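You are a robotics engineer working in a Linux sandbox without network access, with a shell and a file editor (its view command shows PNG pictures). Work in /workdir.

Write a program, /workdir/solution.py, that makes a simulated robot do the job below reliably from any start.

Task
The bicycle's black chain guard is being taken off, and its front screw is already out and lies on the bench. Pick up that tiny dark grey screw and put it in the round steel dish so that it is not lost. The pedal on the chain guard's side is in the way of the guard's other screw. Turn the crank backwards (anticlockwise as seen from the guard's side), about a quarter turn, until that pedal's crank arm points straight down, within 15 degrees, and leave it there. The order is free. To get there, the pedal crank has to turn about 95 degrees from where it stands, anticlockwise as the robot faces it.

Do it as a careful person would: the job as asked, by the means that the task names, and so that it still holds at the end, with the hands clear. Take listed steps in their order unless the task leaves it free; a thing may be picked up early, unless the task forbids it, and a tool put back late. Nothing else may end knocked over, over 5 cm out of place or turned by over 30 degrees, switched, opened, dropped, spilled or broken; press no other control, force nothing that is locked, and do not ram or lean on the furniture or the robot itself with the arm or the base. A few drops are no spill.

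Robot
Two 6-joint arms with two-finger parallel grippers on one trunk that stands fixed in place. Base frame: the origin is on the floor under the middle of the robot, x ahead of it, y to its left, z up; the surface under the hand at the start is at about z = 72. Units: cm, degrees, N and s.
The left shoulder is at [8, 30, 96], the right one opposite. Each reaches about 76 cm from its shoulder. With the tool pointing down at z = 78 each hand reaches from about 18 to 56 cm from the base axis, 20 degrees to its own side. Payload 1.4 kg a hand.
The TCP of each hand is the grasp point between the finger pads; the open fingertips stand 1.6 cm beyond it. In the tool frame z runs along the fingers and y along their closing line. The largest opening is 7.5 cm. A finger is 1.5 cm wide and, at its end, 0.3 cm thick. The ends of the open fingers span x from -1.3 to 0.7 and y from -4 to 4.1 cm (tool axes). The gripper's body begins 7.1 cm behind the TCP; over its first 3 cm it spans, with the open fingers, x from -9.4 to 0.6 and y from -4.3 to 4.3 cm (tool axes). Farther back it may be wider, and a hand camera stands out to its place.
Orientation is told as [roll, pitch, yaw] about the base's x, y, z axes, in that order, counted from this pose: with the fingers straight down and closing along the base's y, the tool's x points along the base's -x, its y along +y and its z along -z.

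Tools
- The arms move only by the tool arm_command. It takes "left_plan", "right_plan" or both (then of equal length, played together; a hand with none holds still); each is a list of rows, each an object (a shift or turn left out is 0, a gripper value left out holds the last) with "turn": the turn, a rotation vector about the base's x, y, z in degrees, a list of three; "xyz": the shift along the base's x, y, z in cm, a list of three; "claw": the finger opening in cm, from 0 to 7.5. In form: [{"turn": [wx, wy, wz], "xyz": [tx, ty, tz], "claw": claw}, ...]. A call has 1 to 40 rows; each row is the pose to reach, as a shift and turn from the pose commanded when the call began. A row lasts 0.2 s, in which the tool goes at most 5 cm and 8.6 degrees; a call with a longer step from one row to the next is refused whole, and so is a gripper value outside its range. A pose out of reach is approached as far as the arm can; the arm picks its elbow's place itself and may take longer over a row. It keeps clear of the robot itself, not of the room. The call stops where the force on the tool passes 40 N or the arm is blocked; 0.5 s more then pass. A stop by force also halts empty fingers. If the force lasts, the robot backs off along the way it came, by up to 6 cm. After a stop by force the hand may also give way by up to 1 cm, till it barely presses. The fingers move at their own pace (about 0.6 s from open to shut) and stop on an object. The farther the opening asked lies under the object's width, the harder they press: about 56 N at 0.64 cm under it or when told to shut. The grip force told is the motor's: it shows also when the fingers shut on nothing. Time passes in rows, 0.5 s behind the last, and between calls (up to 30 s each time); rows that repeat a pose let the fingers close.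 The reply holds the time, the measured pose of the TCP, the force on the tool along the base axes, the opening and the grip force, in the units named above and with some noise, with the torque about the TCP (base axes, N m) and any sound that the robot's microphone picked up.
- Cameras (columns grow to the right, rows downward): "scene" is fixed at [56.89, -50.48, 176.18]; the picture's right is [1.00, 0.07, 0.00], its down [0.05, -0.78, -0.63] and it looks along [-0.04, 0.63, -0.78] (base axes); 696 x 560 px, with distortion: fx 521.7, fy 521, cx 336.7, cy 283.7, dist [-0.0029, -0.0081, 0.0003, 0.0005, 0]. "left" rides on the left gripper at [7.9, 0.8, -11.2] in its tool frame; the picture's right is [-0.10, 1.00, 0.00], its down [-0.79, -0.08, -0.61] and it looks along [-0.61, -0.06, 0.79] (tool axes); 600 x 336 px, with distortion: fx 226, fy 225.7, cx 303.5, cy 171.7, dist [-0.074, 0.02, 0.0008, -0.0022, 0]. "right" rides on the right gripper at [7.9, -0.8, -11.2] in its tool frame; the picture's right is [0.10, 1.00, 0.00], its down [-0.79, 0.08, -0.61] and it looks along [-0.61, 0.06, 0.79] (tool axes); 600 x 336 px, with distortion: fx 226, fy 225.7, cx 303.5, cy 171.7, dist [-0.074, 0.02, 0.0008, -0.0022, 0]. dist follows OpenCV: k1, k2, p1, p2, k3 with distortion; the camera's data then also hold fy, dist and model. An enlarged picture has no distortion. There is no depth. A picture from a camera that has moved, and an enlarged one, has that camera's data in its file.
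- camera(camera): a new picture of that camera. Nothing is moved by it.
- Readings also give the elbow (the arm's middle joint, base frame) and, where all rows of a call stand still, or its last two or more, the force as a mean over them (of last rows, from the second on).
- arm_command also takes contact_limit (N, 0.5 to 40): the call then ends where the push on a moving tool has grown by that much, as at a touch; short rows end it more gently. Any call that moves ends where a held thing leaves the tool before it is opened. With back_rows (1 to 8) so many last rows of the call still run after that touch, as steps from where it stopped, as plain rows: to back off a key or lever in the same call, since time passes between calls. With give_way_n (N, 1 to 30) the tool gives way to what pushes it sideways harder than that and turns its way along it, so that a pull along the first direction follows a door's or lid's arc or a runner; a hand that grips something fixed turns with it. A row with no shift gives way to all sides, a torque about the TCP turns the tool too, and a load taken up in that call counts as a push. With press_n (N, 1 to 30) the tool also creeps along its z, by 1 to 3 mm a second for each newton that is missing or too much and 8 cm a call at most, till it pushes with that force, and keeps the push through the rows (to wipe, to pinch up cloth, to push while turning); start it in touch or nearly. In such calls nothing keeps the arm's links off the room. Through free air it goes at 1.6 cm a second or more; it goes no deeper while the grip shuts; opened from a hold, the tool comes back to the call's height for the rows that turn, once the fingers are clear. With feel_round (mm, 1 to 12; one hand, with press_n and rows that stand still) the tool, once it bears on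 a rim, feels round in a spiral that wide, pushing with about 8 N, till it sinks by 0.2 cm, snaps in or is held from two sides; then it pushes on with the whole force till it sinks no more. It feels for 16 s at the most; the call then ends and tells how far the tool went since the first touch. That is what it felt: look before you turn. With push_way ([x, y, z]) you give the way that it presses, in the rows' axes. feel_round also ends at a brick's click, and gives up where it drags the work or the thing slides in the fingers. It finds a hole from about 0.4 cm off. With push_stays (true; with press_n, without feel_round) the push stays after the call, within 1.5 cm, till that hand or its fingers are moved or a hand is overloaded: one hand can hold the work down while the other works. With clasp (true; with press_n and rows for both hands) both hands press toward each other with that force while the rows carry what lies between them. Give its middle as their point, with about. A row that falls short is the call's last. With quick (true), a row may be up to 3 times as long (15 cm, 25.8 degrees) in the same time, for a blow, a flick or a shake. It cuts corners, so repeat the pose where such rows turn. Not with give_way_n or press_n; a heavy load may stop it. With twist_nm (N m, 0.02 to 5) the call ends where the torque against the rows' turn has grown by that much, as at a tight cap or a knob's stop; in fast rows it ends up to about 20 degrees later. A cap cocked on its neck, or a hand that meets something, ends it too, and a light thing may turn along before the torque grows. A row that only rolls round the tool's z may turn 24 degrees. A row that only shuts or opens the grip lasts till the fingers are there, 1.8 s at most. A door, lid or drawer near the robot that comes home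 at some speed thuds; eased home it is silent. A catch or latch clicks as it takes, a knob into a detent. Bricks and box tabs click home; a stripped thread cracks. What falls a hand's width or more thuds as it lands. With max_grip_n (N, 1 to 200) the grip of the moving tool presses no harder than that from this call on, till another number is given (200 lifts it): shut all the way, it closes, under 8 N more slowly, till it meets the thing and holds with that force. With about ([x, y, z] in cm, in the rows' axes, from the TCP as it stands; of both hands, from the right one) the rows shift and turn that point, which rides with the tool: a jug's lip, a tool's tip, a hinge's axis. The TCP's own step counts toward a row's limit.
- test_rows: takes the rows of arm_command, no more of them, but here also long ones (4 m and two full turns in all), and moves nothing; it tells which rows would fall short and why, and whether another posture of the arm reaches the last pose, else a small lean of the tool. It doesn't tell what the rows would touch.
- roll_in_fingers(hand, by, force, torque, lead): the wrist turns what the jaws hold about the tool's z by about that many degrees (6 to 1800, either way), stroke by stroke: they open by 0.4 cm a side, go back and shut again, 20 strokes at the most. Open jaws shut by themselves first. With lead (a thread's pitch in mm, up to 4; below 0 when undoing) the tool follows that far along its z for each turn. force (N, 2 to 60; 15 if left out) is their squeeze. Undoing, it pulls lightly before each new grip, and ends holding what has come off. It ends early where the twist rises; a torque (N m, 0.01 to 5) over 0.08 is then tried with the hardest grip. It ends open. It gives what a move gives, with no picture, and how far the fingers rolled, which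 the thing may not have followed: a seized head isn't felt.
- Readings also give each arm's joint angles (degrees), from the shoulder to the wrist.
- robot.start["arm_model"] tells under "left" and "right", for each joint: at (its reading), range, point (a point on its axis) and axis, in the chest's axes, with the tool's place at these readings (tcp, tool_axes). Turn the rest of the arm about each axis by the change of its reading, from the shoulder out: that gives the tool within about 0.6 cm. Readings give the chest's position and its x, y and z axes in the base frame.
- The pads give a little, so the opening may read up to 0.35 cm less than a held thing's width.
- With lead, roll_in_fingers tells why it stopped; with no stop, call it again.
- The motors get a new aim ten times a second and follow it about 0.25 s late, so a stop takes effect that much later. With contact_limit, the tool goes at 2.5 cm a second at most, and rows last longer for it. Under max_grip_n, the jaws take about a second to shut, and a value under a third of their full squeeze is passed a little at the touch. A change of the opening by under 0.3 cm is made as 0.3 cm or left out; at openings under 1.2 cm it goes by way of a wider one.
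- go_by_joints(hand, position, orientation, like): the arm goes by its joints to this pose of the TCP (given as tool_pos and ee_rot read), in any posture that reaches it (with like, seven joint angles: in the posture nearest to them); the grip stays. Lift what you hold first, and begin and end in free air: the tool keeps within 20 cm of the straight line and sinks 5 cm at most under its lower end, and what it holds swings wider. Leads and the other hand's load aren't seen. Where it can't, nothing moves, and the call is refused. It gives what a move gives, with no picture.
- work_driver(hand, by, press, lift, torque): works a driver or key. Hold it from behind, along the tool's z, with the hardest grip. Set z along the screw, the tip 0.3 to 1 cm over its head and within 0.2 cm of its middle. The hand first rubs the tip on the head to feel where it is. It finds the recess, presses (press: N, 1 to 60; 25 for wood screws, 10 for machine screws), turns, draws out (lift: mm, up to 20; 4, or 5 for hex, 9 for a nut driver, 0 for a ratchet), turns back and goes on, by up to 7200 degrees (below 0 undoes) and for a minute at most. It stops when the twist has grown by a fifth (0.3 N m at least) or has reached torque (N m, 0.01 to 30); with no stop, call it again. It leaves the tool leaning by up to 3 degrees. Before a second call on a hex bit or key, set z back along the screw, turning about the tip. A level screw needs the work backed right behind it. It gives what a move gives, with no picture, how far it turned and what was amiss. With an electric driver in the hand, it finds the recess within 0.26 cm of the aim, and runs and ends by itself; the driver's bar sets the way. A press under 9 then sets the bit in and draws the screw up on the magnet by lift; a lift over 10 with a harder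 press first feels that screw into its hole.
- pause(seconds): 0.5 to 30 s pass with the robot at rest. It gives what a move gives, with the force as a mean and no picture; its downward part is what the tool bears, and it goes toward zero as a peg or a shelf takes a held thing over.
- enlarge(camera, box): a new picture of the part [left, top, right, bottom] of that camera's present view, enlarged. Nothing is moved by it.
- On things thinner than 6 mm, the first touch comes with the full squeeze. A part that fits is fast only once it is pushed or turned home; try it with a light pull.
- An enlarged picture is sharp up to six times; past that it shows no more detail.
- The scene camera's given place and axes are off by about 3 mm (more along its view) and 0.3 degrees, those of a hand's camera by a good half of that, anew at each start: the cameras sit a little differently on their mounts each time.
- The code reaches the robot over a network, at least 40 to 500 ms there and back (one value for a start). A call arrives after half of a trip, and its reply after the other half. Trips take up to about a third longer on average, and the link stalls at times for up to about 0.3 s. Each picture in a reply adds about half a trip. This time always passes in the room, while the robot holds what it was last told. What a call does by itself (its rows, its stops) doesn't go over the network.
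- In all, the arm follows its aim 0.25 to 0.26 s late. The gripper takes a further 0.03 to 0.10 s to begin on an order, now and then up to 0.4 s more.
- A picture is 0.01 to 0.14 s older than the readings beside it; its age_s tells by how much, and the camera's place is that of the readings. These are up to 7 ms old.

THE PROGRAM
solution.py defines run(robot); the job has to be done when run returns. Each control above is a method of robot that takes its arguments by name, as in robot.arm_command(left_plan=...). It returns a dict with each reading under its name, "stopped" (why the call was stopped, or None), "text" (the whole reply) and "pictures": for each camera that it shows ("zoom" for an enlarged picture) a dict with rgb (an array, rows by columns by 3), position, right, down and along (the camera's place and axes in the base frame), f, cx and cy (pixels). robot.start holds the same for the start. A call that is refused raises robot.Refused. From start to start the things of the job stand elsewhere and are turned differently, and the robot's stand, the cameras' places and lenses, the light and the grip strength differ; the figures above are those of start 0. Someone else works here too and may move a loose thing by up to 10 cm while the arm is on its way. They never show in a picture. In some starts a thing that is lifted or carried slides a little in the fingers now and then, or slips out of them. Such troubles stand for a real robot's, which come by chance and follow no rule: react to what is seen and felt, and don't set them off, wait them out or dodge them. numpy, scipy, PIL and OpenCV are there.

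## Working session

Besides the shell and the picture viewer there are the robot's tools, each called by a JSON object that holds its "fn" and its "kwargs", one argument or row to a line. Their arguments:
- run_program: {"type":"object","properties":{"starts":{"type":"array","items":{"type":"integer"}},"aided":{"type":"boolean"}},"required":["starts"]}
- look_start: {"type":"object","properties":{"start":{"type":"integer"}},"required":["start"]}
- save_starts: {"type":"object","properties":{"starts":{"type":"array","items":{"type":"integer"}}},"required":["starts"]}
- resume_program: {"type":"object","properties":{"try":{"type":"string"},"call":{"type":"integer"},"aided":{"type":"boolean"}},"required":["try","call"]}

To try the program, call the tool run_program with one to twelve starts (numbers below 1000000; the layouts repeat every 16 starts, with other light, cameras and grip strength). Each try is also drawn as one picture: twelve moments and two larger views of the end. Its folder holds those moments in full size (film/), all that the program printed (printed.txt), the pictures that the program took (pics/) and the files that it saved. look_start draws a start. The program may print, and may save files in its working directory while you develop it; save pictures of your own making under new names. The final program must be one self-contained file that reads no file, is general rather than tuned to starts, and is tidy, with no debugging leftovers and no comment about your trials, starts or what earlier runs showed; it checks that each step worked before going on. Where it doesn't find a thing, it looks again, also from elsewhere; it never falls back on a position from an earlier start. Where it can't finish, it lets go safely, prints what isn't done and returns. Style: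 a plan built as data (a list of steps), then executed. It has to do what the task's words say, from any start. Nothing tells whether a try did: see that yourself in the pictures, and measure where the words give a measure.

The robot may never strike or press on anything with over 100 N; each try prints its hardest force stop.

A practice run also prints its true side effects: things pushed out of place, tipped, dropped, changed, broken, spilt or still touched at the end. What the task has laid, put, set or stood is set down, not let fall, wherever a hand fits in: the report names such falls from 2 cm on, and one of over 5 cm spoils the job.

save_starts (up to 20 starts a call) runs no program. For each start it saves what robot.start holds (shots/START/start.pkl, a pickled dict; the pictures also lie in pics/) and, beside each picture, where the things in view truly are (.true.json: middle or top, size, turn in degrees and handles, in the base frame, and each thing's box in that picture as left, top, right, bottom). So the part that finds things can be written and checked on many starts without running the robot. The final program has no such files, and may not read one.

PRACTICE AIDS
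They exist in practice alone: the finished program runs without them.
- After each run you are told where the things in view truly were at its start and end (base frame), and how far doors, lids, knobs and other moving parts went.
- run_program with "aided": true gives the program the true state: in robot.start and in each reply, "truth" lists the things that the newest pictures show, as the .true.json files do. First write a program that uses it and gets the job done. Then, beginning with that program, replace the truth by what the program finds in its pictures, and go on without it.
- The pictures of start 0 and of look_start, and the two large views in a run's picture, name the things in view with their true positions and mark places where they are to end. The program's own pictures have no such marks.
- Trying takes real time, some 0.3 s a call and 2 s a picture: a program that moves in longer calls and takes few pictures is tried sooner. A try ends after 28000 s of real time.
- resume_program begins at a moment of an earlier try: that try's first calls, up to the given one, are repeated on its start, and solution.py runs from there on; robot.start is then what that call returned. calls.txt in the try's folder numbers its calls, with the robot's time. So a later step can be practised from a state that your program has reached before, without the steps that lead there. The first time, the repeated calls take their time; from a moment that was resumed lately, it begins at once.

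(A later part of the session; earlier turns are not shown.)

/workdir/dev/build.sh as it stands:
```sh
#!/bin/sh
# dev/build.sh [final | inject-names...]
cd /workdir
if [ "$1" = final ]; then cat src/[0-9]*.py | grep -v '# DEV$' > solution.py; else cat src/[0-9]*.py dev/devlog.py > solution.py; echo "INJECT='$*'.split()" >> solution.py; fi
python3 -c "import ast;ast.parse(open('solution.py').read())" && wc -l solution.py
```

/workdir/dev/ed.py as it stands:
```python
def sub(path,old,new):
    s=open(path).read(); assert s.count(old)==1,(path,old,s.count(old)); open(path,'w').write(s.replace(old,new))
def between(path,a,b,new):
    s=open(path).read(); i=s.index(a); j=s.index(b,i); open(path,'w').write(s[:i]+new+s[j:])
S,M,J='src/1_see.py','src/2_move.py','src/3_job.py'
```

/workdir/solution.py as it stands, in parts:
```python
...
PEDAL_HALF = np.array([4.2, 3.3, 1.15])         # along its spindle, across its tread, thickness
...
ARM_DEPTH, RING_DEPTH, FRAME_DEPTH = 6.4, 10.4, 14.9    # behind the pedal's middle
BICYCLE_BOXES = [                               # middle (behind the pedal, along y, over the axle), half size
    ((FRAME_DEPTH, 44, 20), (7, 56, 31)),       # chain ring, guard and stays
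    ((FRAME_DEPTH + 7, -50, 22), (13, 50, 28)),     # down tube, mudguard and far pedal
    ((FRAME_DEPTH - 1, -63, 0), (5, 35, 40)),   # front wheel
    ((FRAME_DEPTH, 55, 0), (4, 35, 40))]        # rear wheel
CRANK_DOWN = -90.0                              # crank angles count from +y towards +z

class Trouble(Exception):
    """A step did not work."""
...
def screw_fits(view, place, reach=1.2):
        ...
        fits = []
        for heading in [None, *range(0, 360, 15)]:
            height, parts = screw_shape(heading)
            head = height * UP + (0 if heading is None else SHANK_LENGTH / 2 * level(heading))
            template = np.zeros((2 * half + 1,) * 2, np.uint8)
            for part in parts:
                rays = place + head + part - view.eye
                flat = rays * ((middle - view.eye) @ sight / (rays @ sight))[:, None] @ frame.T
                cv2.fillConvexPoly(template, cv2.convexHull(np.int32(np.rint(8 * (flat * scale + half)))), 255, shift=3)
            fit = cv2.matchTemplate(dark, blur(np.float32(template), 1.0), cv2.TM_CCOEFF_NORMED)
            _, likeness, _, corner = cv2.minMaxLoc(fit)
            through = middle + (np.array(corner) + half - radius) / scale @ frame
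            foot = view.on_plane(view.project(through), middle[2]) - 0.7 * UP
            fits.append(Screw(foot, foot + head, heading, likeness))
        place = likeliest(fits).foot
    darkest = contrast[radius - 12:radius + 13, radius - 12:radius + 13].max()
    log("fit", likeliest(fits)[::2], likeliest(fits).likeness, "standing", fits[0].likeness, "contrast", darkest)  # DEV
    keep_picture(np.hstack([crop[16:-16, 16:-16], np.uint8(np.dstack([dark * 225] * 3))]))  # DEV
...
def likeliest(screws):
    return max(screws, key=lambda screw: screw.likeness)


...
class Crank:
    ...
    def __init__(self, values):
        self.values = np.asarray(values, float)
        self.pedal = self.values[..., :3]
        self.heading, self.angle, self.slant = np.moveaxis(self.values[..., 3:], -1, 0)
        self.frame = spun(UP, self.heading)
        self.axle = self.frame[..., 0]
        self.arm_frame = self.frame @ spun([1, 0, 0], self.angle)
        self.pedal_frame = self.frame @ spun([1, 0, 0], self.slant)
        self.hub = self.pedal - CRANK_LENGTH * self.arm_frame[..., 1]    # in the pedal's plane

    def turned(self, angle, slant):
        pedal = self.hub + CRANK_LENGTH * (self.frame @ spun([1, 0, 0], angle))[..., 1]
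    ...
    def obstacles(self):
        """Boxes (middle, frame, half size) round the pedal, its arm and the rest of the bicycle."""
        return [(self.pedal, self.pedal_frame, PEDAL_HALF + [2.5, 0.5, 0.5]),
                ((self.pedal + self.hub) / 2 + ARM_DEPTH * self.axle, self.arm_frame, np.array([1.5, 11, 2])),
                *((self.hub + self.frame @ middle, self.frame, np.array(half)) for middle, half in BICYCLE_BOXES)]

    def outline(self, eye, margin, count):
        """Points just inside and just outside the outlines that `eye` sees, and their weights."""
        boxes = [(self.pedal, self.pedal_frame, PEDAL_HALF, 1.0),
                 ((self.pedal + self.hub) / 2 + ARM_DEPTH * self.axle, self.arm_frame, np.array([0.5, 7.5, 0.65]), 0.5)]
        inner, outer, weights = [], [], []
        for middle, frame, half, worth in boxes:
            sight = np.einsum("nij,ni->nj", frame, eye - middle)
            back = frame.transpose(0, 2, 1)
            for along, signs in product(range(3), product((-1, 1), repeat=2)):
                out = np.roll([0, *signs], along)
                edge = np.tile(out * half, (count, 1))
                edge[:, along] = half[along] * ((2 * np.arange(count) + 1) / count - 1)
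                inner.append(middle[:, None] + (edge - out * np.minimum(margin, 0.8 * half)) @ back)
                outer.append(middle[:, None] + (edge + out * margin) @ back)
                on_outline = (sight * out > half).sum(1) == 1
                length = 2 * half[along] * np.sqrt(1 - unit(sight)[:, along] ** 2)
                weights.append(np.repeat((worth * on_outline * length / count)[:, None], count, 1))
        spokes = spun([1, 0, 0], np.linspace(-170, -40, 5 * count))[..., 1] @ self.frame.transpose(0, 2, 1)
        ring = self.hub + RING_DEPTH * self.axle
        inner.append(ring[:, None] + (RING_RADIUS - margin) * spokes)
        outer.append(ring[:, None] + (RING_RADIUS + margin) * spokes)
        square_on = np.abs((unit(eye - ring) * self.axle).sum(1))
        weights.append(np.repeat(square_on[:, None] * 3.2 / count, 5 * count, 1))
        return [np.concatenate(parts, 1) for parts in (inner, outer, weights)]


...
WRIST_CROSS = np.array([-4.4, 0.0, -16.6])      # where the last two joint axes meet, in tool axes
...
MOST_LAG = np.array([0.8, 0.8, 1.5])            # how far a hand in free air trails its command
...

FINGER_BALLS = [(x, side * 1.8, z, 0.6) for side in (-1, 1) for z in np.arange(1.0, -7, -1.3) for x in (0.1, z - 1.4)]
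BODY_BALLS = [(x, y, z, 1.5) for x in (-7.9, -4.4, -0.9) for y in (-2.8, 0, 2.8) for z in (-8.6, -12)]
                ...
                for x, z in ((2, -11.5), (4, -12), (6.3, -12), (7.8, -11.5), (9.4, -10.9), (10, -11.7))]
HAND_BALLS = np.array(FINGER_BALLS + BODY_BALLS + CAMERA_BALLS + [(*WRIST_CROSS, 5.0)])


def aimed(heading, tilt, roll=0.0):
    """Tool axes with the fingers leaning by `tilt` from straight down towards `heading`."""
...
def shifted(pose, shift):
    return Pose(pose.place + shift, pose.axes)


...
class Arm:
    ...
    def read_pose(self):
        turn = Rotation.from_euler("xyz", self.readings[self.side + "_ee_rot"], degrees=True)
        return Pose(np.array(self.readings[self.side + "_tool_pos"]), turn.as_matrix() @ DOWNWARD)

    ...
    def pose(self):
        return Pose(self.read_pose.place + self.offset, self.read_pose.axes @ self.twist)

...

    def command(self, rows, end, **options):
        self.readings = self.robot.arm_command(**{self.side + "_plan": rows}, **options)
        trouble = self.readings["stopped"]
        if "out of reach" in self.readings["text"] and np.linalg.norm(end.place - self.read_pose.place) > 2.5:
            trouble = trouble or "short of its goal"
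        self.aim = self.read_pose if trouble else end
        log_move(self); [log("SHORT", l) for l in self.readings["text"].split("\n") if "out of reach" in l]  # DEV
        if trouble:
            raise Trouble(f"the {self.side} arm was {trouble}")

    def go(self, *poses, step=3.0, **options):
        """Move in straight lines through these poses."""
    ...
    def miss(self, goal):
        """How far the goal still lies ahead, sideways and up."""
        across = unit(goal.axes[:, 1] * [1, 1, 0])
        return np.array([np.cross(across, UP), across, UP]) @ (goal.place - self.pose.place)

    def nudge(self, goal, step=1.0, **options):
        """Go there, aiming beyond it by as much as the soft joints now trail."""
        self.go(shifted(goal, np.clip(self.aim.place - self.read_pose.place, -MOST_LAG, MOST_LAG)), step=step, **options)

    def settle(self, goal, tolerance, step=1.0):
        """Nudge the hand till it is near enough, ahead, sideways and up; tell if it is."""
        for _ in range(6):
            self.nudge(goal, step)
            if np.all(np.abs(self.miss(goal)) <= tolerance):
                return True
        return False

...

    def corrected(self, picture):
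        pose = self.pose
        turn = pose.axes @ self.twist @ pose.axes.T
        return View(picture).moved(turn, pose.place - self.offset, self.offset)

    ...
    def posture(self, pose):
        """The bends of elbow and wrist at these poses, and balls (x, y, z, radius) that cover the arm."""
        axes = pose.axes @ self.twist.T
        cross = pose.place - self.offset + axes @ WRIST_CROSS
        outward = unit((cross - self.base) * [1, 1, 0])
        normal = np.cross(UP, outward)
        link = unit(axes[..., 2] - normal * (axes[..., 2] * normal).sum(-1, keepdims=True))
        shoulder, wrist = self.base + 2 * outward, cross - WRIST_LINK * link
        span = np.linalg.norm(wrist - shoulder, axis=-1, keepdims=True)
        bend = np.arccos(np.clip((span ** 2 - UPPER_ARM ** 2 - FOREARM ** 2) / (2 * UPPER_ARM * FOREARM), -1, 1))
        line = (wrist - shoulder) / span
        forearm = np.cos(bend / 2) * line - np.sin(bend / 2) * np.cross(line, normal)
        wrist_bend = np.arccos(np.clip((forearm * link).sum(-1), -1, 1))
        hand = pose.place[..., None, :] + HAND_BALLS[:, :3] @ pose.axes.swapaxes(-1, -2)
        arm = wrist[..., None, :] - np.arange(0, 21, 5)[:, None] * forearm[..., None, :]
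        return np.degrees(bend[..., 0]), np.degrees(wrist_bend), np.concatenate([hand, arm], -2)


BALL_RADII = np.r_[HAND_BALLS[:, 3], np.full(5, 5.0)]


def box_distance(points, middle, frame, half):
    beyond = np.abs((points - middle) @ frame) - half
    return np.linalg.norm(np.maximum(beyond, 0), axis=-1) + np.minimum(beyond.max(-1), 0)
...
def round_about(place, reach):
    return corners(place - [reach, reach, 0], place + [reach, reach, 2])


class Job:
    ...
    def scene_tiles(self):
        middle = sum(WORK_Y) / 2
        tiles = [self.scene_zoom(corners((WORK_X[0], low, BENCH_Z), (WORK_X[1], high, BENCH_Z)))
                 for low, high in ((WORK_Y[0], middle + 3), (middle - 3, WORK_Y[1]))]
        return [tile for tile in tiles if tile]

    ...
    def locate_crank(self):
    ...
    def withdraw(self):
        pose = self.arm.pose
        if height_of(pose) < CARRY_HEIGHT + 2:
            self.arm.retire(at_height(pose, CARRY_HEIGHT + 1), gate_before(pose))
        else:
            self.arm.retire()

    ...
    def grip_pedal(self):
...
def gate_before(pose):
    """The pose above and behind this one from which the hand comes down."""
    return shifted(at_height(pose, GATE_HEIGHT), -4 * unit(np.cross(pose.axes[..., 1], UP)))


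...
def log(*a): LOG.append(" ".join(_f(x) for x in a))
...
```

View /workdir/pics/a.png

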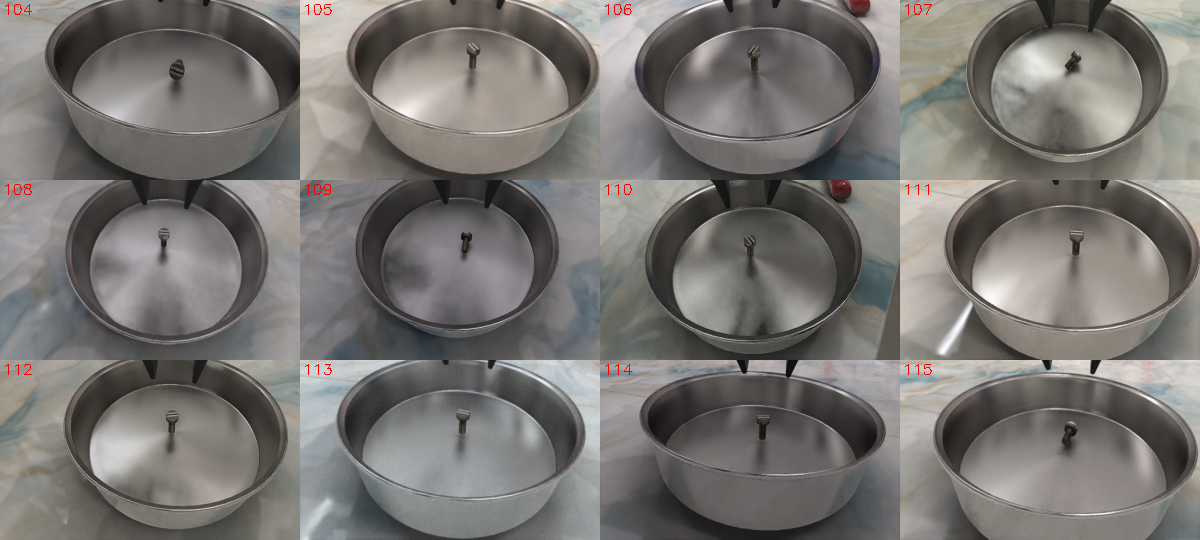

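```bash
cd /workdir; python3 - <<'E'
import glob,re
for d in sorted(glob.glob('runs/01[2-5]_*')):
    step='';w=[]
    for l in open(d+'/log.txt'):
        l=' '.join(l.split())
        if l.startswith('STEP'): step=l[5:]
        elif l[:2] in('l ','r ') and step in('lift_screw','carry_screw','set_screw_down'):
            x=float(l.split(' w ')[1][:4])
            if x<1.9: w.append(x)
    if max(w)-min(w)>0.04: print(d,w)
exec(open('dev/ed.py').read())
between(M,'''    def settle(self''','''    def set_fingers''','''    def settle(self, goal, tolerance, step=1.0):
        """Nudge the hand till it is near enough, ahead, sideways and up."""
        for _ in range(6):
            self.nudge(goal, step)
            if np.all(np.abs(self.miss(goal)) <= tolerance):
                return
        if np.any(np.abs(self.miss(goal)) > 2 * np.array(tolerance) + 0.6):
            raise Trouble(f"the {self.side} hand did not get to its place")

''')
E
dev/build.sh final; awk 'length>118{print FILENAME": "FNR": "length}' solution.py; python3 -m pyflakes solution.py 2>&1 | head; grep -n "log\b\|keep_\|inject\|DEV" solution.py; sed -n '/the job.s steps/,$p' solution.py
```

```text
runs/013_start32 [0.9, 0.9, 0.9, 0.0, 0.93, 0.93, 0.93, 0.93, 0.93, 0.93, 0.93, 0.9, 0.9, 0.9]
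runs/013_start33 [0.84, 0.84, 0.84, 0.0, 0.38, 0.38, 0.38, 0.38, 0.38, 0.38, 0.38, 0.41, 0.41, 0.41]
runs/013_start34 [0.92, 0.92, 0.92, 0.92, 0.92, 0.0, 0.92, 0.92, 0.92, 0.92, 0.92, 0.92, 0.92, 0.92, 0.92]
runs/013_start36 [0.9, 0.9, 0.9, 0.0, 0.87, 0.87, 0.87, 0.87, 0.87, 0.87, 0.87, 0.87, 0.87, 0.87, 0.87]
runs/014_start37 [0.9, 0.9, 0.9, 0.9, 0.9, 0.9, 0.9, 0.9, 0.9, 0.84]
runs/014_start39 [0.93, 0.93, 0.93, 0.86, 0.86, 0.86, 0.86, 0.86, 0.86, 0.86]
1043 solution.py
solution.py: 324: 120
solution.py: 393: 120
solution.py: 578: 121
solution.py: 795: 121
solution.py: 805: 121
python3.13: No module named pyflakes
149:    logs = np.log(rgb.astype(np.float32) + 8)
225:    grey, inside = view.sample(np.log(blur(view.rgb.mean(-1, dtype=np.float32), 0.7) + 8), grid)
# ---------------------------------------------------------------- the job's steps

GATE_HEIGHT, CARRY_HEIGHT, HOVER_HEIGHT = 9.0, 6.3, 3.3     # of the fingertips over the bench
CRANK_TOLERANCE = 9.0
DISH_PLAY = 1.2                                             # sightings this close are of an unmoved dish
BENCH_LOOKOUTS = [(24, 30, 100, -30, 35), (32, 16, 104, -10, 25), (33, 34, 102, -15, 20)]
CRANK_LOOKOUTS = [((32, 26, 121, -20, 47), (32, 20, 121, -35, 47)),     # the left hand's and the right one's
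                  ((33, 32, 120, -20, 47), (32, 16, 120, -25, 47)),
                  ((32, 18, 120, -8, 47), (33, 25, 120, -34, 47))]


def corners(low, high):
    return np.array(list(product(*zip(low, high))), float)


def round_about(place, reach):
    return corners(place - [reach, reach, 0], place + [reach, reach, 2])


class Job:
    """What is known of the bench, and the steps that work on it."""

    def __init__(self, robot):
        self.robot = robot
        self.left, self.right = self.arms = Arm(robot, "left"), Arm(robot, "right")
        self.scene = View(robot.start["pictures"]["scene"])
        self.references, self.sightings = [], []
        self.crank = self.dish = self.screw = None
        self.arm = self.grasp = self.spot = None    # the arm at work, its pose at the screw, the screw's goal
        self.way_out = None                         # how the arm at work gets clear
        self.attempt = 0

    # ---- looking

    def scene_zoom(self, points):
        box = self.scene.box_round(points)
        return box and View(self.robot.enlarge(camera="scene", box=box)["pictures"]["zoom"])

    def zooms(self, hand_views, points):
        """Enlarged views of these places from the scene camera and from the hands."""
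        views = [self.scene_zoom(points)] + [arm.zoom(view, points) for arm, view in hand_views.items()]
        return [view for view in views if view]

    def look_from(self, lookouts):
        """Take the hands to these lookouts, and return their views that match the bench."""
        for arm, lookout in zip(self.arms, lookouts):
            arm.go(arm.lookout(*lookout))
        views = {arm: arm.look(self.references) for arm in self.arms}
        return {arm: view for arm, view in views.items() if view}

    def scene_tiles(self):
        middle = sum(WORK_Y) / 2
        tiles = [self.scene_zoom(corners((WORK_X[0], low, BENCH_Z), (WORK_X[1], high, BENCH_Z)))
                 for low, high in ((WORK_Y[0], middle + 3), (middle - 3, WORK_Y[1]))]
        return [tile for tile in tiles if tile]

    def map_bench(self):
        """Picture the bench with the arms out of the way, and learn where the hands truly are."""
        self.rest_arms()
        self.references = [View(self.robot.camera(camera="scene")["pictures"]["scene"]), *self.scene_tiles()]
        views = self.look_from([BENCH_LOOKOUTS[self.attempt % len(BENCH_LOOKOUTS)]] * 2)
        if not all(arm.matched for arm in self.arms):
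            raise Trouble("a hand's picture does not match the bench")
        self.references = [*views.values(), *self.references]

    def locate_crank(self):
        if self.crank is None:
            hubs = np.array(list(product(np.arange(46, 76, 1.5), np.arange(-14, 16, 1.5), [BENCH_Z + AXLE_HEIGHT])))
            angles, heading = np.arange(-15, 26, 5), 0
            space = corners((46, -14, BENCH_Z + 14), (80, 30, BENCH_Z + 40))
        else:
            hubs = self.crank.hub + np.array(list(product((-1, 0, 1), repeat=3)))
            angles, heading = np.arange(-140, 26, 5), self.crank.heading
            space = corners(self.crank.hub - [7, 14, 22], self.crank.hub + [12, 23, 8])
        for lookouts in np.roll(CRANK_LOOKOUTS, -self.attempt, 0):
            views = self.zooms(self.look_from(lookouts), space)
            crank = len(views) > 1 and find_crank(views, hubs, angles, heading)
            if crank:
                self.crank = crank
                return
        raise Trouble("the crank was not found")

    def surveys(self):
        """Find the dish from one lookout after another; yield the hands' views and enlarged ones."""
        near_side = corners((42, -35, BENCH_Z), (75, 18, BENCH_Z + 4))
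        for lookout in np.roll(BENCH_LOOKOUTS, -self.attempt, 0):
            hand_views = self.look_from([lookout] * 2)
            views = self.scene_tiles() + [arm.zoom(view, near_side) for arm, view in hand_views.items()]
            views = [view for view in views if view]
            dish = find_dish([*views, *hand_views.values()])
            if dish is not None:
                self.dish = dish
                yield hand_views, views

    def locate_screw(self):
        """Find the screw: the speck that looks most like it from all sides.  Tell if it is in the dish."""
        for hand_views, views in self.surveys():
            specks = [(view, screw_fits(view, place)) for view in views
                      for place in find_specks(view, self.dish)[:8] if self.crank.faces(place)]
            places = []
            for _, fits in sorted(specks, key=lambda speck: -evidence(*speck, self.dish)):
                screw = likeliest(fits)
                if screw.likeness > 0.6 and all(np.linalg.norm(screw.foot - place) > 2 for place in places):
                    places.append(screw.foot)
            rivals = [[(view, screw_fits(view, place)) for view in self.zooms(hand_views, round_about(place, 4))]
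                      for place in places[:3]]
            support = [sum(evidence(*sighting, self.dish) for sighting in rival) for rival in rivals]
            if max(support, default=0) > 0.25:
                clear = [fits for _, fits in rivals[np.argmax(support)] if likeliest(fits).likeness > 0.62]
                self.sightings = sorted(clear, key=lambda fits: likeliest(fits).likeness)
                self.screw = agreed_screw(self.sightings)
                return in_dish(self.screw.foot, self.dish)
        raise Trouble("the dish was not found" if self.dish is None else "the screw was not found")

    def hand_view(self):
        view = self.arm.look(self.references)
        if view is None:
            raise Trouble("the hand's picture does not match the bench")
        return view

    def sight_dish(self, view):
        """See the dish again, from the hand and the scene camera; tell how far it has moved, None if unseen."""
        views = [view, *self.zooms({}, round_about(self.dish, 18))]
        before, dish = self.dish, find_dish(views, self.dish)
        if dish is None:
            return None
        self.dish = dish
        return np.linalg.norm(dish - before)

    def sight_screw(self, reach):
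        """See the screw again from the hand, near the place where it was, with the dish still in its place."""
        view = self.hand_view()
        if (self.sight_dish(view) or 0) > DISH_PLAY:
            raise Trouble("the dish has been moved")
        close = self.arm.zoom(view, round_about(self.screw.foot, reach + 2.5))
        fits = close and screw_fits(close, self.screw.foot, reach)
        if not fits or likeliest(fits).likeness < 0.65 or np.linalg.norm(likeliest(fits).foot - self.screw.foot) > reach:
            raise Trouble("the screw is no longer where it was")
        self.sightings.append(fits)
        self.screw = agreed_screw(self.sightings)

    # ---- the screw

    def choose_pinch(self, arm, points, rise, lead_in, screw_heading=None):
        """The arm's best pose for having one of these points between its pads, and how good it is."""
        outward = np.degrees(np.arctan2(*(points[0] - arm.base)[1::-1]))
        index, swing, tilt = np.array(list(product(range(len(points)), np.arange(-80, 81, 8), np.arange(10, 51, 2.5)))).T
        poses = pinch_pose(np.array(points)[index.astype(int)], aimed(outward + swing, tilt), rise)
        rating = rate_routes(arm, [*lead_in(poses), poses], self.dish, self.crank)
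        rating -= 0.3 * (swing / 80) ** 2 + 0.2 * ((tilt - 20) / 30) ** 2 + 0.08 * index
        if screw_heading is not None:
            rating -= 0.7 * np.abs(np.sin(np.radians(outward + swing - screw_heading)))
        best = np.argmax(rating)
        return Pose(poses.place[best], poses.axes[best]), rating[best]

    def choose_landing(self, arm, start):
        """Where and how the arm sets the screw down in the dish, coming from `start`."""
        back = unit((arm.base - self.dish) * [1, 1, 0])
        points = [self.dish + shift * back + (DISH_FLOOR + 1.4) * UP for shift in (0, 1.2, 2.4)]
        return self.choose_pinch(arm, points, 1.0, carried_from(start))

    def hold(self):
        """The point of the screw that the pads are to take, and its height over the fingertips."""
        if self.screw.heading is None:
            return self.screw.head, 1.1
        return (self.screw.foot + self.screw.head) / 2 + 0.2 * UP, 0.45

    def plan_pick(self):
        """Choose the arm and its pose: best one that also reaches the dish."""
        (point, rise), choices = self.hold(), []
        for arm in self.arms:
            def lead_in(poses):
                return [arm.rest, gate_before(poses), at_height(poses, HOVER_HEIGHT)]
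            grasp, rating = self.choose_pinch(arm, [point], rise, lead_in, self.screw.heading)
            if rating > -np.inf:
                _, onward = self.choose_landing(arm, at_height(grasp, CARRY_HEIGHT))
                choices.append((rating + max(onward, -3), arm, grasp))
        if not choices:
            raise Trouble("no arm reaches the screw")
        _, self.arm, self.grasp = max(choices, key=lambda choice: choice[0])

    def approach_screw(self):
        self.rest_arms()
        self.arm.set_fingers(NARROW)
        self.way_out = self.leave_bench
        self.arm.go(gate_before(self.grasp))
        self.sight_screw(1.5)

    def straddle_screw(self):
        """Come down in stages, aiming anew from a picture, till the screw is between the pads."""
        def goal():
            point, rise = self.hold()
            return pinch_pose(point, self.grasp.axes, rise)
        self.arm.go(at_height(goal(), HOVER_HEIGHT + 3), at_height(goal(), HOVER_HEIGHT), step=1.5)
        self.sight_screw(1.2)
        self.arm.settle(at_height(goal(), 2.4), [0.4, 0.15, 0.7])
        self.arm.settle(at_height(goal(), 1.1), [0.25, 0.12, 0.5], step=0.5)
        self.arm.settle(goal(), [0.3, 0.15, 0.25], step=0.5)
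        if self.screw.heading is not None:      # a lying screw takes fingertips that touch the bench
            self.arm.nudge(at_height(goal(), -0.35), step=0.3)
        if np.any(np.abs(self.arm.miss(goal())) > [0.8, 0.6, 0.6]):
            raise Trouble("the fingers did not get round the screw")

    def holds_screw(self):
        return 0.12 < self.arm.opening < 1.9

    def check_hold(self):
        if not self.holds_screw():
            raise Trouble("the fingers do not hold the screw")

    def lift_screw(self):
        self.arm.set_fingers(0, force=7)
        self.check_hold()
        self.arm.settle(at_height(self.arm.pose, CARRY_HEIGHT), [1.5, 1.5, 0.5])
        self.check_hold()

    def carry_screw(self):
        """Take the screw over the dish, following the dish if it is moved meanwhile."""
        for _ in range(5):
            self.spot, rating = self.choose_landing(self.arm, self.arm.pose)
            if rating == -np.inf:
                self.choose_relay()
                raise Trouble(f"the {self.arm.side} arm does not reach the dish")
            self.arm.go(at_height(self.spot, CARRY_HEIGHT), step=2.0)
            self.check_hold()
            moved = self.sight_dish(self.hand_view())
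            if moved is None:
                self.withdraw()
                if not any(self.surveys()):
                    raise Trouble("the dish was not found")
                self.rest_arms()
            elif moved < DISH_PLAY:
                return
        raise Trouble("the dish does not stay in its place")

    def choose_relay(self):
        """Have the screw put back at a free spot that both arms reach."""
        spots = [np.array([50.0, y, BENCH_Z + 1.3]) for y in (0, 7, -7, 14, -14)]
        spots = [spot for spot in spots if np.linalg.norm(spot - self.dish) > RIM_RADIUS + 5]
        relay, rating = self.choose_pinch(self.arm, spots, 1.0, carried_from(self.arm.pose))
        if rating > -np.inf:
            self.grasp = relay

    def set_screw_down(self):
        self.arm.settle(self.spot, [0.8, 0.8, 0.35])
        self.check_hold()
        self.arm.set_fingers(NARROW - 0.5)
        self.arm.go(at_height(self.spot, CARRY_HEIGHT + 1), step=1.5)

    def check_screw(self):
        view, floor = self.hand_view(), np.r_[self.spot.place[:2], BENCH_Z + DISH_FLOOR]
        close = self.arm.zoom(view, round_about(floor, 6))
        screw = close and likeliest(screw_fits(close, floor, 2.0))
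        if self.sight_dish(view) is None or not (screw and screw.likeness > 0.55 and in_dish(screw.foot, self.dish)):
            raise Trouble("the screw is not seen in the dish")

    def withdraw(self):
        pose = self.arm.pose
        if height_of(pose) < CARRY_HEIGHT + 2:
            self.arm.retire(at_height(pose, CARRY_HEIGHT + 1), gate_before(pose))
        else:
            self.arm.retire()

    def leave_bench(self):
        """Put the screw back on the bench if it is still held, and withdraw."""
        if self.holds_screw():
            raised = at_height(self.arm.pose, max(height_of(self.arm.pose), CARRY_HEIGHT))
            self.arm.go(raised, at_height(self.grasp, CARRY_HEIGHT), step=2.0)
            self.arm.settle(at_height(self.grasp, 0.4), [1.0, 1.0, 0.35])
        self.arm.set_fingers(NARROW - 0.5)
        self.withdraw()

    # ---- the crank

    def grip_pedal(self):
        self.arm, crank = self.left, self.crank
        if abs(crank.angle - CRANK_DOWN) < CRANK_TOLERANCE:
            return True
        self.right.retire()
        self.arm.set_fingers(WIDE)
        on = shifted(at_pedal(crank), -0.4 * crank.arm_frame[:, 2])     # a forward push would drive the wheel
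        self.arm.go(drawn_back(on, 15))
        self.way_out = self.leave_pedal
        self.arm.go(drawn_back(on, 9), step=1.5)
        self.arm.settle(drawn_back(on, 8), [0.6, 0.6, 0.6])
        self.arm.nudge(on, step=0.5, contact_limit=20)
        self.arm.set_fingers(0, force=30)
        self.check_pedal_hold()

    def check_pedal_hold(self):
        if not 1.5 < self.arm.opening < 4.5:
            raise Trouble("the fingers do not hold the pedal")

    def turn_crank(self):
        """Lead the pedal round its circle till it is straight under the axle."""
        count = int(abs(CRANK_DOWN - self.crank.angle) / 3) + 2
        arc = [at_pedal(self.crank.turned(angle, slant)) for angle, slant in
               np.linspace((self.crank.angle, grip_slant(self.crank)), (CRANK_DOWN, 40), count)[1:]]
        self.arm.go(*arc)
        self.arm.nudge(arc[-1])
        self.check_pedal_hold()

    def leave_pedal(self):
        self.arm.set_fingers(WIDE)
        pose = self.arm.pose
        self.arm.go(drawn_back(pose, 14 + (pose.place - self.crank.hub) @ self.crank.axle), step=1.5)
        self.arm.retire()

    def check_crank(self):
        self.locate_crank()
        if abs(self.crank.angle - CRANK_DOWN) > CRANK_TOLERANCE:
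            raise Trouble(f"the crank is {abs(self.crank.angle - CRANK_DOWN):.0f} degrees off straight down")

    # ---- either

    def get_clear(self):
        """Let go where it is safe, and take the arm at work back to its rest."""
        if self.way_out:
            self.way_out()
            self.way_out = None

    def rest_arms(self):
        for arm in self.arms:
            arm.retire()


def gate_before(pose):
    """The pose above and behind this one from which the hand comes down."""
    return shifted(at_height(pose, GATE_HEIGHT), -4 * unit(np.cross(pose.axes[..., 1], UP)))


def carried_from(start):
    """The lead-in of a hand that brings the screw from `start`."""
    return lambda poses: [start, at_height(poses, CARRY_HEIGHT)]


def drawn_back(pose, distance):
    return shifted(pose, -distance * pose.axes[:, 2])


def grip_slant(crank):
    """The tread's slant, or the nearest one that the wrist can take."""
    return np.clip((crank.slant + 20) % 180 - 20, 15, 130)


def at_pedal(crank):
    """The left hand's pose with its pads on the pedal's two treads; it leans, to spare the wrist."""
    axes = aimed(crank.heading, 90, grip_slant(crank) - 90) @ spun([0, 1, 0], 25)
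    return Pose(crank.pedal - 2.0 * crank.axle + 0.5 * axes[:, 0], axes)


# ---------------------------------------------------------------- the plan

Goal = namedtuple("Goal", "what tries steps")   # a step that returns true has found the goal reached

PLAN = [
    Goal("put the screw in the dish", 8, [
        Job.map_bench, Job.locate_crank, Job.locate_screw, Job.plan_pick, Job.approach_screw, Job.straddle_screw,
        Job.lift_screw, Job.carry_screw, Job.set_screw_down, Job.check_screw, Job.get_clear]),
    Goal("turn the crank straight down", 4, [
        Job.map_bench, Job.locate_crank, Job.grip_pedal, Job.turn_crank, Job.get_clear, Job.check_crank]),
    Goal("take the hands clear", 3, [Job.get_clear, Job.rest_arms]),
]


def pursue(job, goal):
    """Run the goal's steps, from the first one again after any trouble; tell if it was reached."""
    for job.attempt in range(goal.tries):
        try:
            for step in [Job.get_clear, *goal.steps]:
                if step(job):
                    break
            return True
        except (Trouble, job.robot.Refused) as trouble:
            print(f"Trying to {goal.what}: {trouble}.")
    return False


def run(robot):
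    job = Job(robot)
    undone = []
    for goal in PLAN:
        if not pursue(job, goal):
            undone.append(goal.what)
    print("Not done: " + "; ".join(undone) + "." if undone else "The screw is in the dish and the crank points down.")
```

```bash
cd /workdir; python3 - <<'E'
exec(open('dev/ed.py').read())
sub(S,'''                cv2.fillConvexPoly(template, cv2.convexHull(np.int32(np.rint(8 * (flat * scale + half)))), 255, shift=3)
''','''                hull = cv2.convexHull(np.int32(np.rint(8 * (flat * scale + half))))
                cv2.fillConvexPoly(template, hull, 255, shift=3)
''')
sub(S,'''        boxes = [(self.pedal, self.pedal_frame, PEDAL_HALF, 1.0),
                 ((self.pedal + self.hub) / 2 + ARM_DEPTH * self.axle, self.arm_frame, np.array([0.5, 7.5, 0.65]), 0.5)]
''','''        boxes = [(self.pedal, self.pedal_frame, PEDAL_HALF, 1.0),
                 (self.arm_middle, self.arm_frame, np.array([0.5, 7.5, 0.65]), 0.5)]
''')
sub(S,'''((self.pedal + self.hub) / 2 + ARM_DEPTH * self.axle, self.arm_frame, np.array([1.5, 11, 2])),''','''(self.arm_middle, self.arm_frame, np.array([1.5, 11, 2])),''')
sub(S,'''    # in the pedal's plane
''','''    # in the pedal's plane
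        self.arm_middle = (self.pedal + self.hub) / 2 + ARM_DEPTH * self.axle
''')
between(S,'BICYCLE_BOXES = [','CRANK_DOWN = ','''BICYCLE_BOXES = [                               # middle (behind the pedal, along y, over the axle), half size
    ((FRAME_DEPTH, 44, 20), (7, 56, 31)),           # chain ring, guard and stays
    ((FRAME_DEPTH + 7, -50, 22), (13, 50, 28)),     # down tube, mudguard and far pedal
    ((FRAME_DEPTH - 1, -63, 0), (5, 35, 40)),       # front wheel
    ((FRAME_DEPTH, 55, 0), (4, 35, 40))]            # rear wheel
''')
sub(M,'''        self.go(shifted(goal, np.clip(self.aim.place - self.read_pose.place, -MOST_LAG, MOST_LAG)), step=step, **options)
''','''        lag = np.clip(self.aim.place - self.read_pose.place, -MOST_LAG, MOST_LAG)
        self.go(shifted(goal, lag), step=step, **options)
''')
s=open(M).read(); s=s.replace('\nBALL_RADII = np.r_[HAND_BALLS[:, 3], np.full(5, 5.0)]\n\n\n','\n'); open(M,'w').write(s)
sub(M,'''[(*WRIST_CROSS, 5.0)])
''','''[(*WRIST_CROSS, 5.0)])
FOREARM_BALLS = np.arange(0, 21, 5)             # distances back from the wrist
BALL_RADII = np.r_[HAND_BALLS[:, 3], np.full(len(FOREARM_BALLS), 5.0)]
''')
sub(M,'np.arange(0, 21, 5)[:, None] * forearm','FOREARM_BALLS[:, None] * forearm')
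sub(M,'FINGER_BALLS = [','# balls (x, y, z, radius) that cover the hand, in tool axes\nFINGER_BALLS = [')
sub(M,'and balls (x, y, z, radius) that cover the arm.','and the middles of the balls that cover the arm.')
sub(M,'''    def command(self, rows, end, **options):
''','''    def command(self, rows, end, **options):
        """Play rows that end at the pose `end`, and check that they were played out."""
''')
sub(M,'''    def corrected(self, picture):
''','''    def corrected(self, picture):
        """The view in a picture from this hand, with the camera where it truly is."""
''')
# job: helpers first
s=open(J).read()
i=s.index('def gate_before(pose):'); j=s.index('# ---------------------------------------------------------------- the plan')
helpers=s[i:j]; s=s[:i]+s[j:]; s=s.replace('class Job:',helpers+'class Job:'); open(J,'w').write(s)
between(J,'CRANK_TOLERANCE = 9.0','def corners','''CRANK_TOLERANCE = 9.0                                       # off straight down
DISH_PLAY = 1.2                                             # sightings this close are of an unmoved dish

# where a hand looks from: x, y to its own side, z, heading and tilt
BENCH_LOOKOUTS = [(24, 30, 100, -30, 35), (32, 16, 104, -10, 25), (33, 34, 102, -15, 20)]
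CRANK_LOOKOUTS = [((32, 26, 121, -20, 47), (32, 20, 121, -35, 47)),     # the left hand's and the right one's
                  ((33, 32, 120, -20, 47), (32, 16, 120, -25, 47)),
                  ((32, 18, 120, -8, 47), (33, 25, 120, -34, 47))]


''')
sub(J,'''def round_about(place, reach):
''','''def round_about(place, reach):
    """The corners of a low box round a place on the bench."""
''')
sub(J,'''        self.arm = self.grasp = self.spot = None    # the arm at work, its pose at the screw, the screw's goal
''','''        self.arm = self.grasp = self.spot = None    # the arm at work, its poses at the screw and in the dish
''')
sub(J,'''    def scene_tiles(self):
''','''    def scene_tiles(self):
        """The two halves of the work area, enlarged from the scene camera."""
''')
sub(J,'''    def locate_crank(self):
''','''    def locate_crank(self):
        """Find the crank: at first anywhere with its pedal to the rear, later at any angle about its hub."""
''')
sub(J,'''        if not fits or likeliest(fits).likeness < 0.65 or np.linalg.norm(likeliest(fits).foot - self.screw.foot) > reach:
''','''        seen = fits and likeliest(fits)
        if not seen or seen.likeness < 0.65 or np.linalg.norm(seen.foot - self.screw.foot) > reach:
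''')
sub(J,'''        index, swing, tilt = np.array(list(product(range(len(points)), np.arange(-80, 81, 8), np.arange(10, 51, 2.5)))).T
''','''        options = product(range(len(points)), np.arange(-80, 81, 8), np.arange(10, 51, 2.5))
        index, swing, tilt = np.array(list(options)).T
''')
sub(J,'"""Choose the arm and its pose: best one that also reaches the dish."""','"""Choose the arm and its pose at the screw, preferring an arm that also reaches the dish."""')
sub(J,'''    def grip_pedal(self):
''','''    def grip_pedal(self):
        """Slide the open fingers over the pedal and shut them; tell if the crank is down already."""
''')
sub(J,'''    def withdraw(self):
''','''    def withdraw(self):
        """Rise clear of the dish's rim and go to the rest pose."""
''')
E
dev/build.sh final; awk 'length>118{print FILENAME": "FNR": "length}' solution.py; python3 - <<'E'
import ast,re,collections
src=open('/workdir/solution.py').read(); t=ast.parse(src)
names=collections.Counter(re.findall(r'[A-Za-z_]\w*',src))
defs=set()
for n in ast.walk(t):
    if isinstance(n,(ast.FunctionDef,ast.ClassDef)): defs.add(n.name)
    if isinstance(n,ast.Name) and isinstance(n.ctx,ast.Store): defs.add(n.id)
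    if isinstance(n,ast.Attribute) and isinstance(n.ctx,ast.Store): defs.add(n.attr)
    if isinstance(n,ast.alias): defs.add(n.asname or n.name)
print('used once:',[d for d in defs if names[d]<2])
print('triple blank' , '\n\n\n\n' in src)
E
grep -n -B3 -A3 "^def box_distance" solution.py; cp solution.py dev/final_v1.py; cp -r src dev/src_v3
```

```text
1057 solution.py
used once: ['run']
triple blank True
636-        return np.degrees(bend[..., 0]), np.degrees(wrist_bend), np.concatenate([hand, arm], -2)
637-
638-
639:def box_distance(points, middle, frame, half):
640-    beyond = np.abs((points - middle) @ frame) - half
641-    return np.linalg.norm(np.maximum(beyond, 0), axis=-1) + np.minimum(beyond.max(-1), 0)
642-
```

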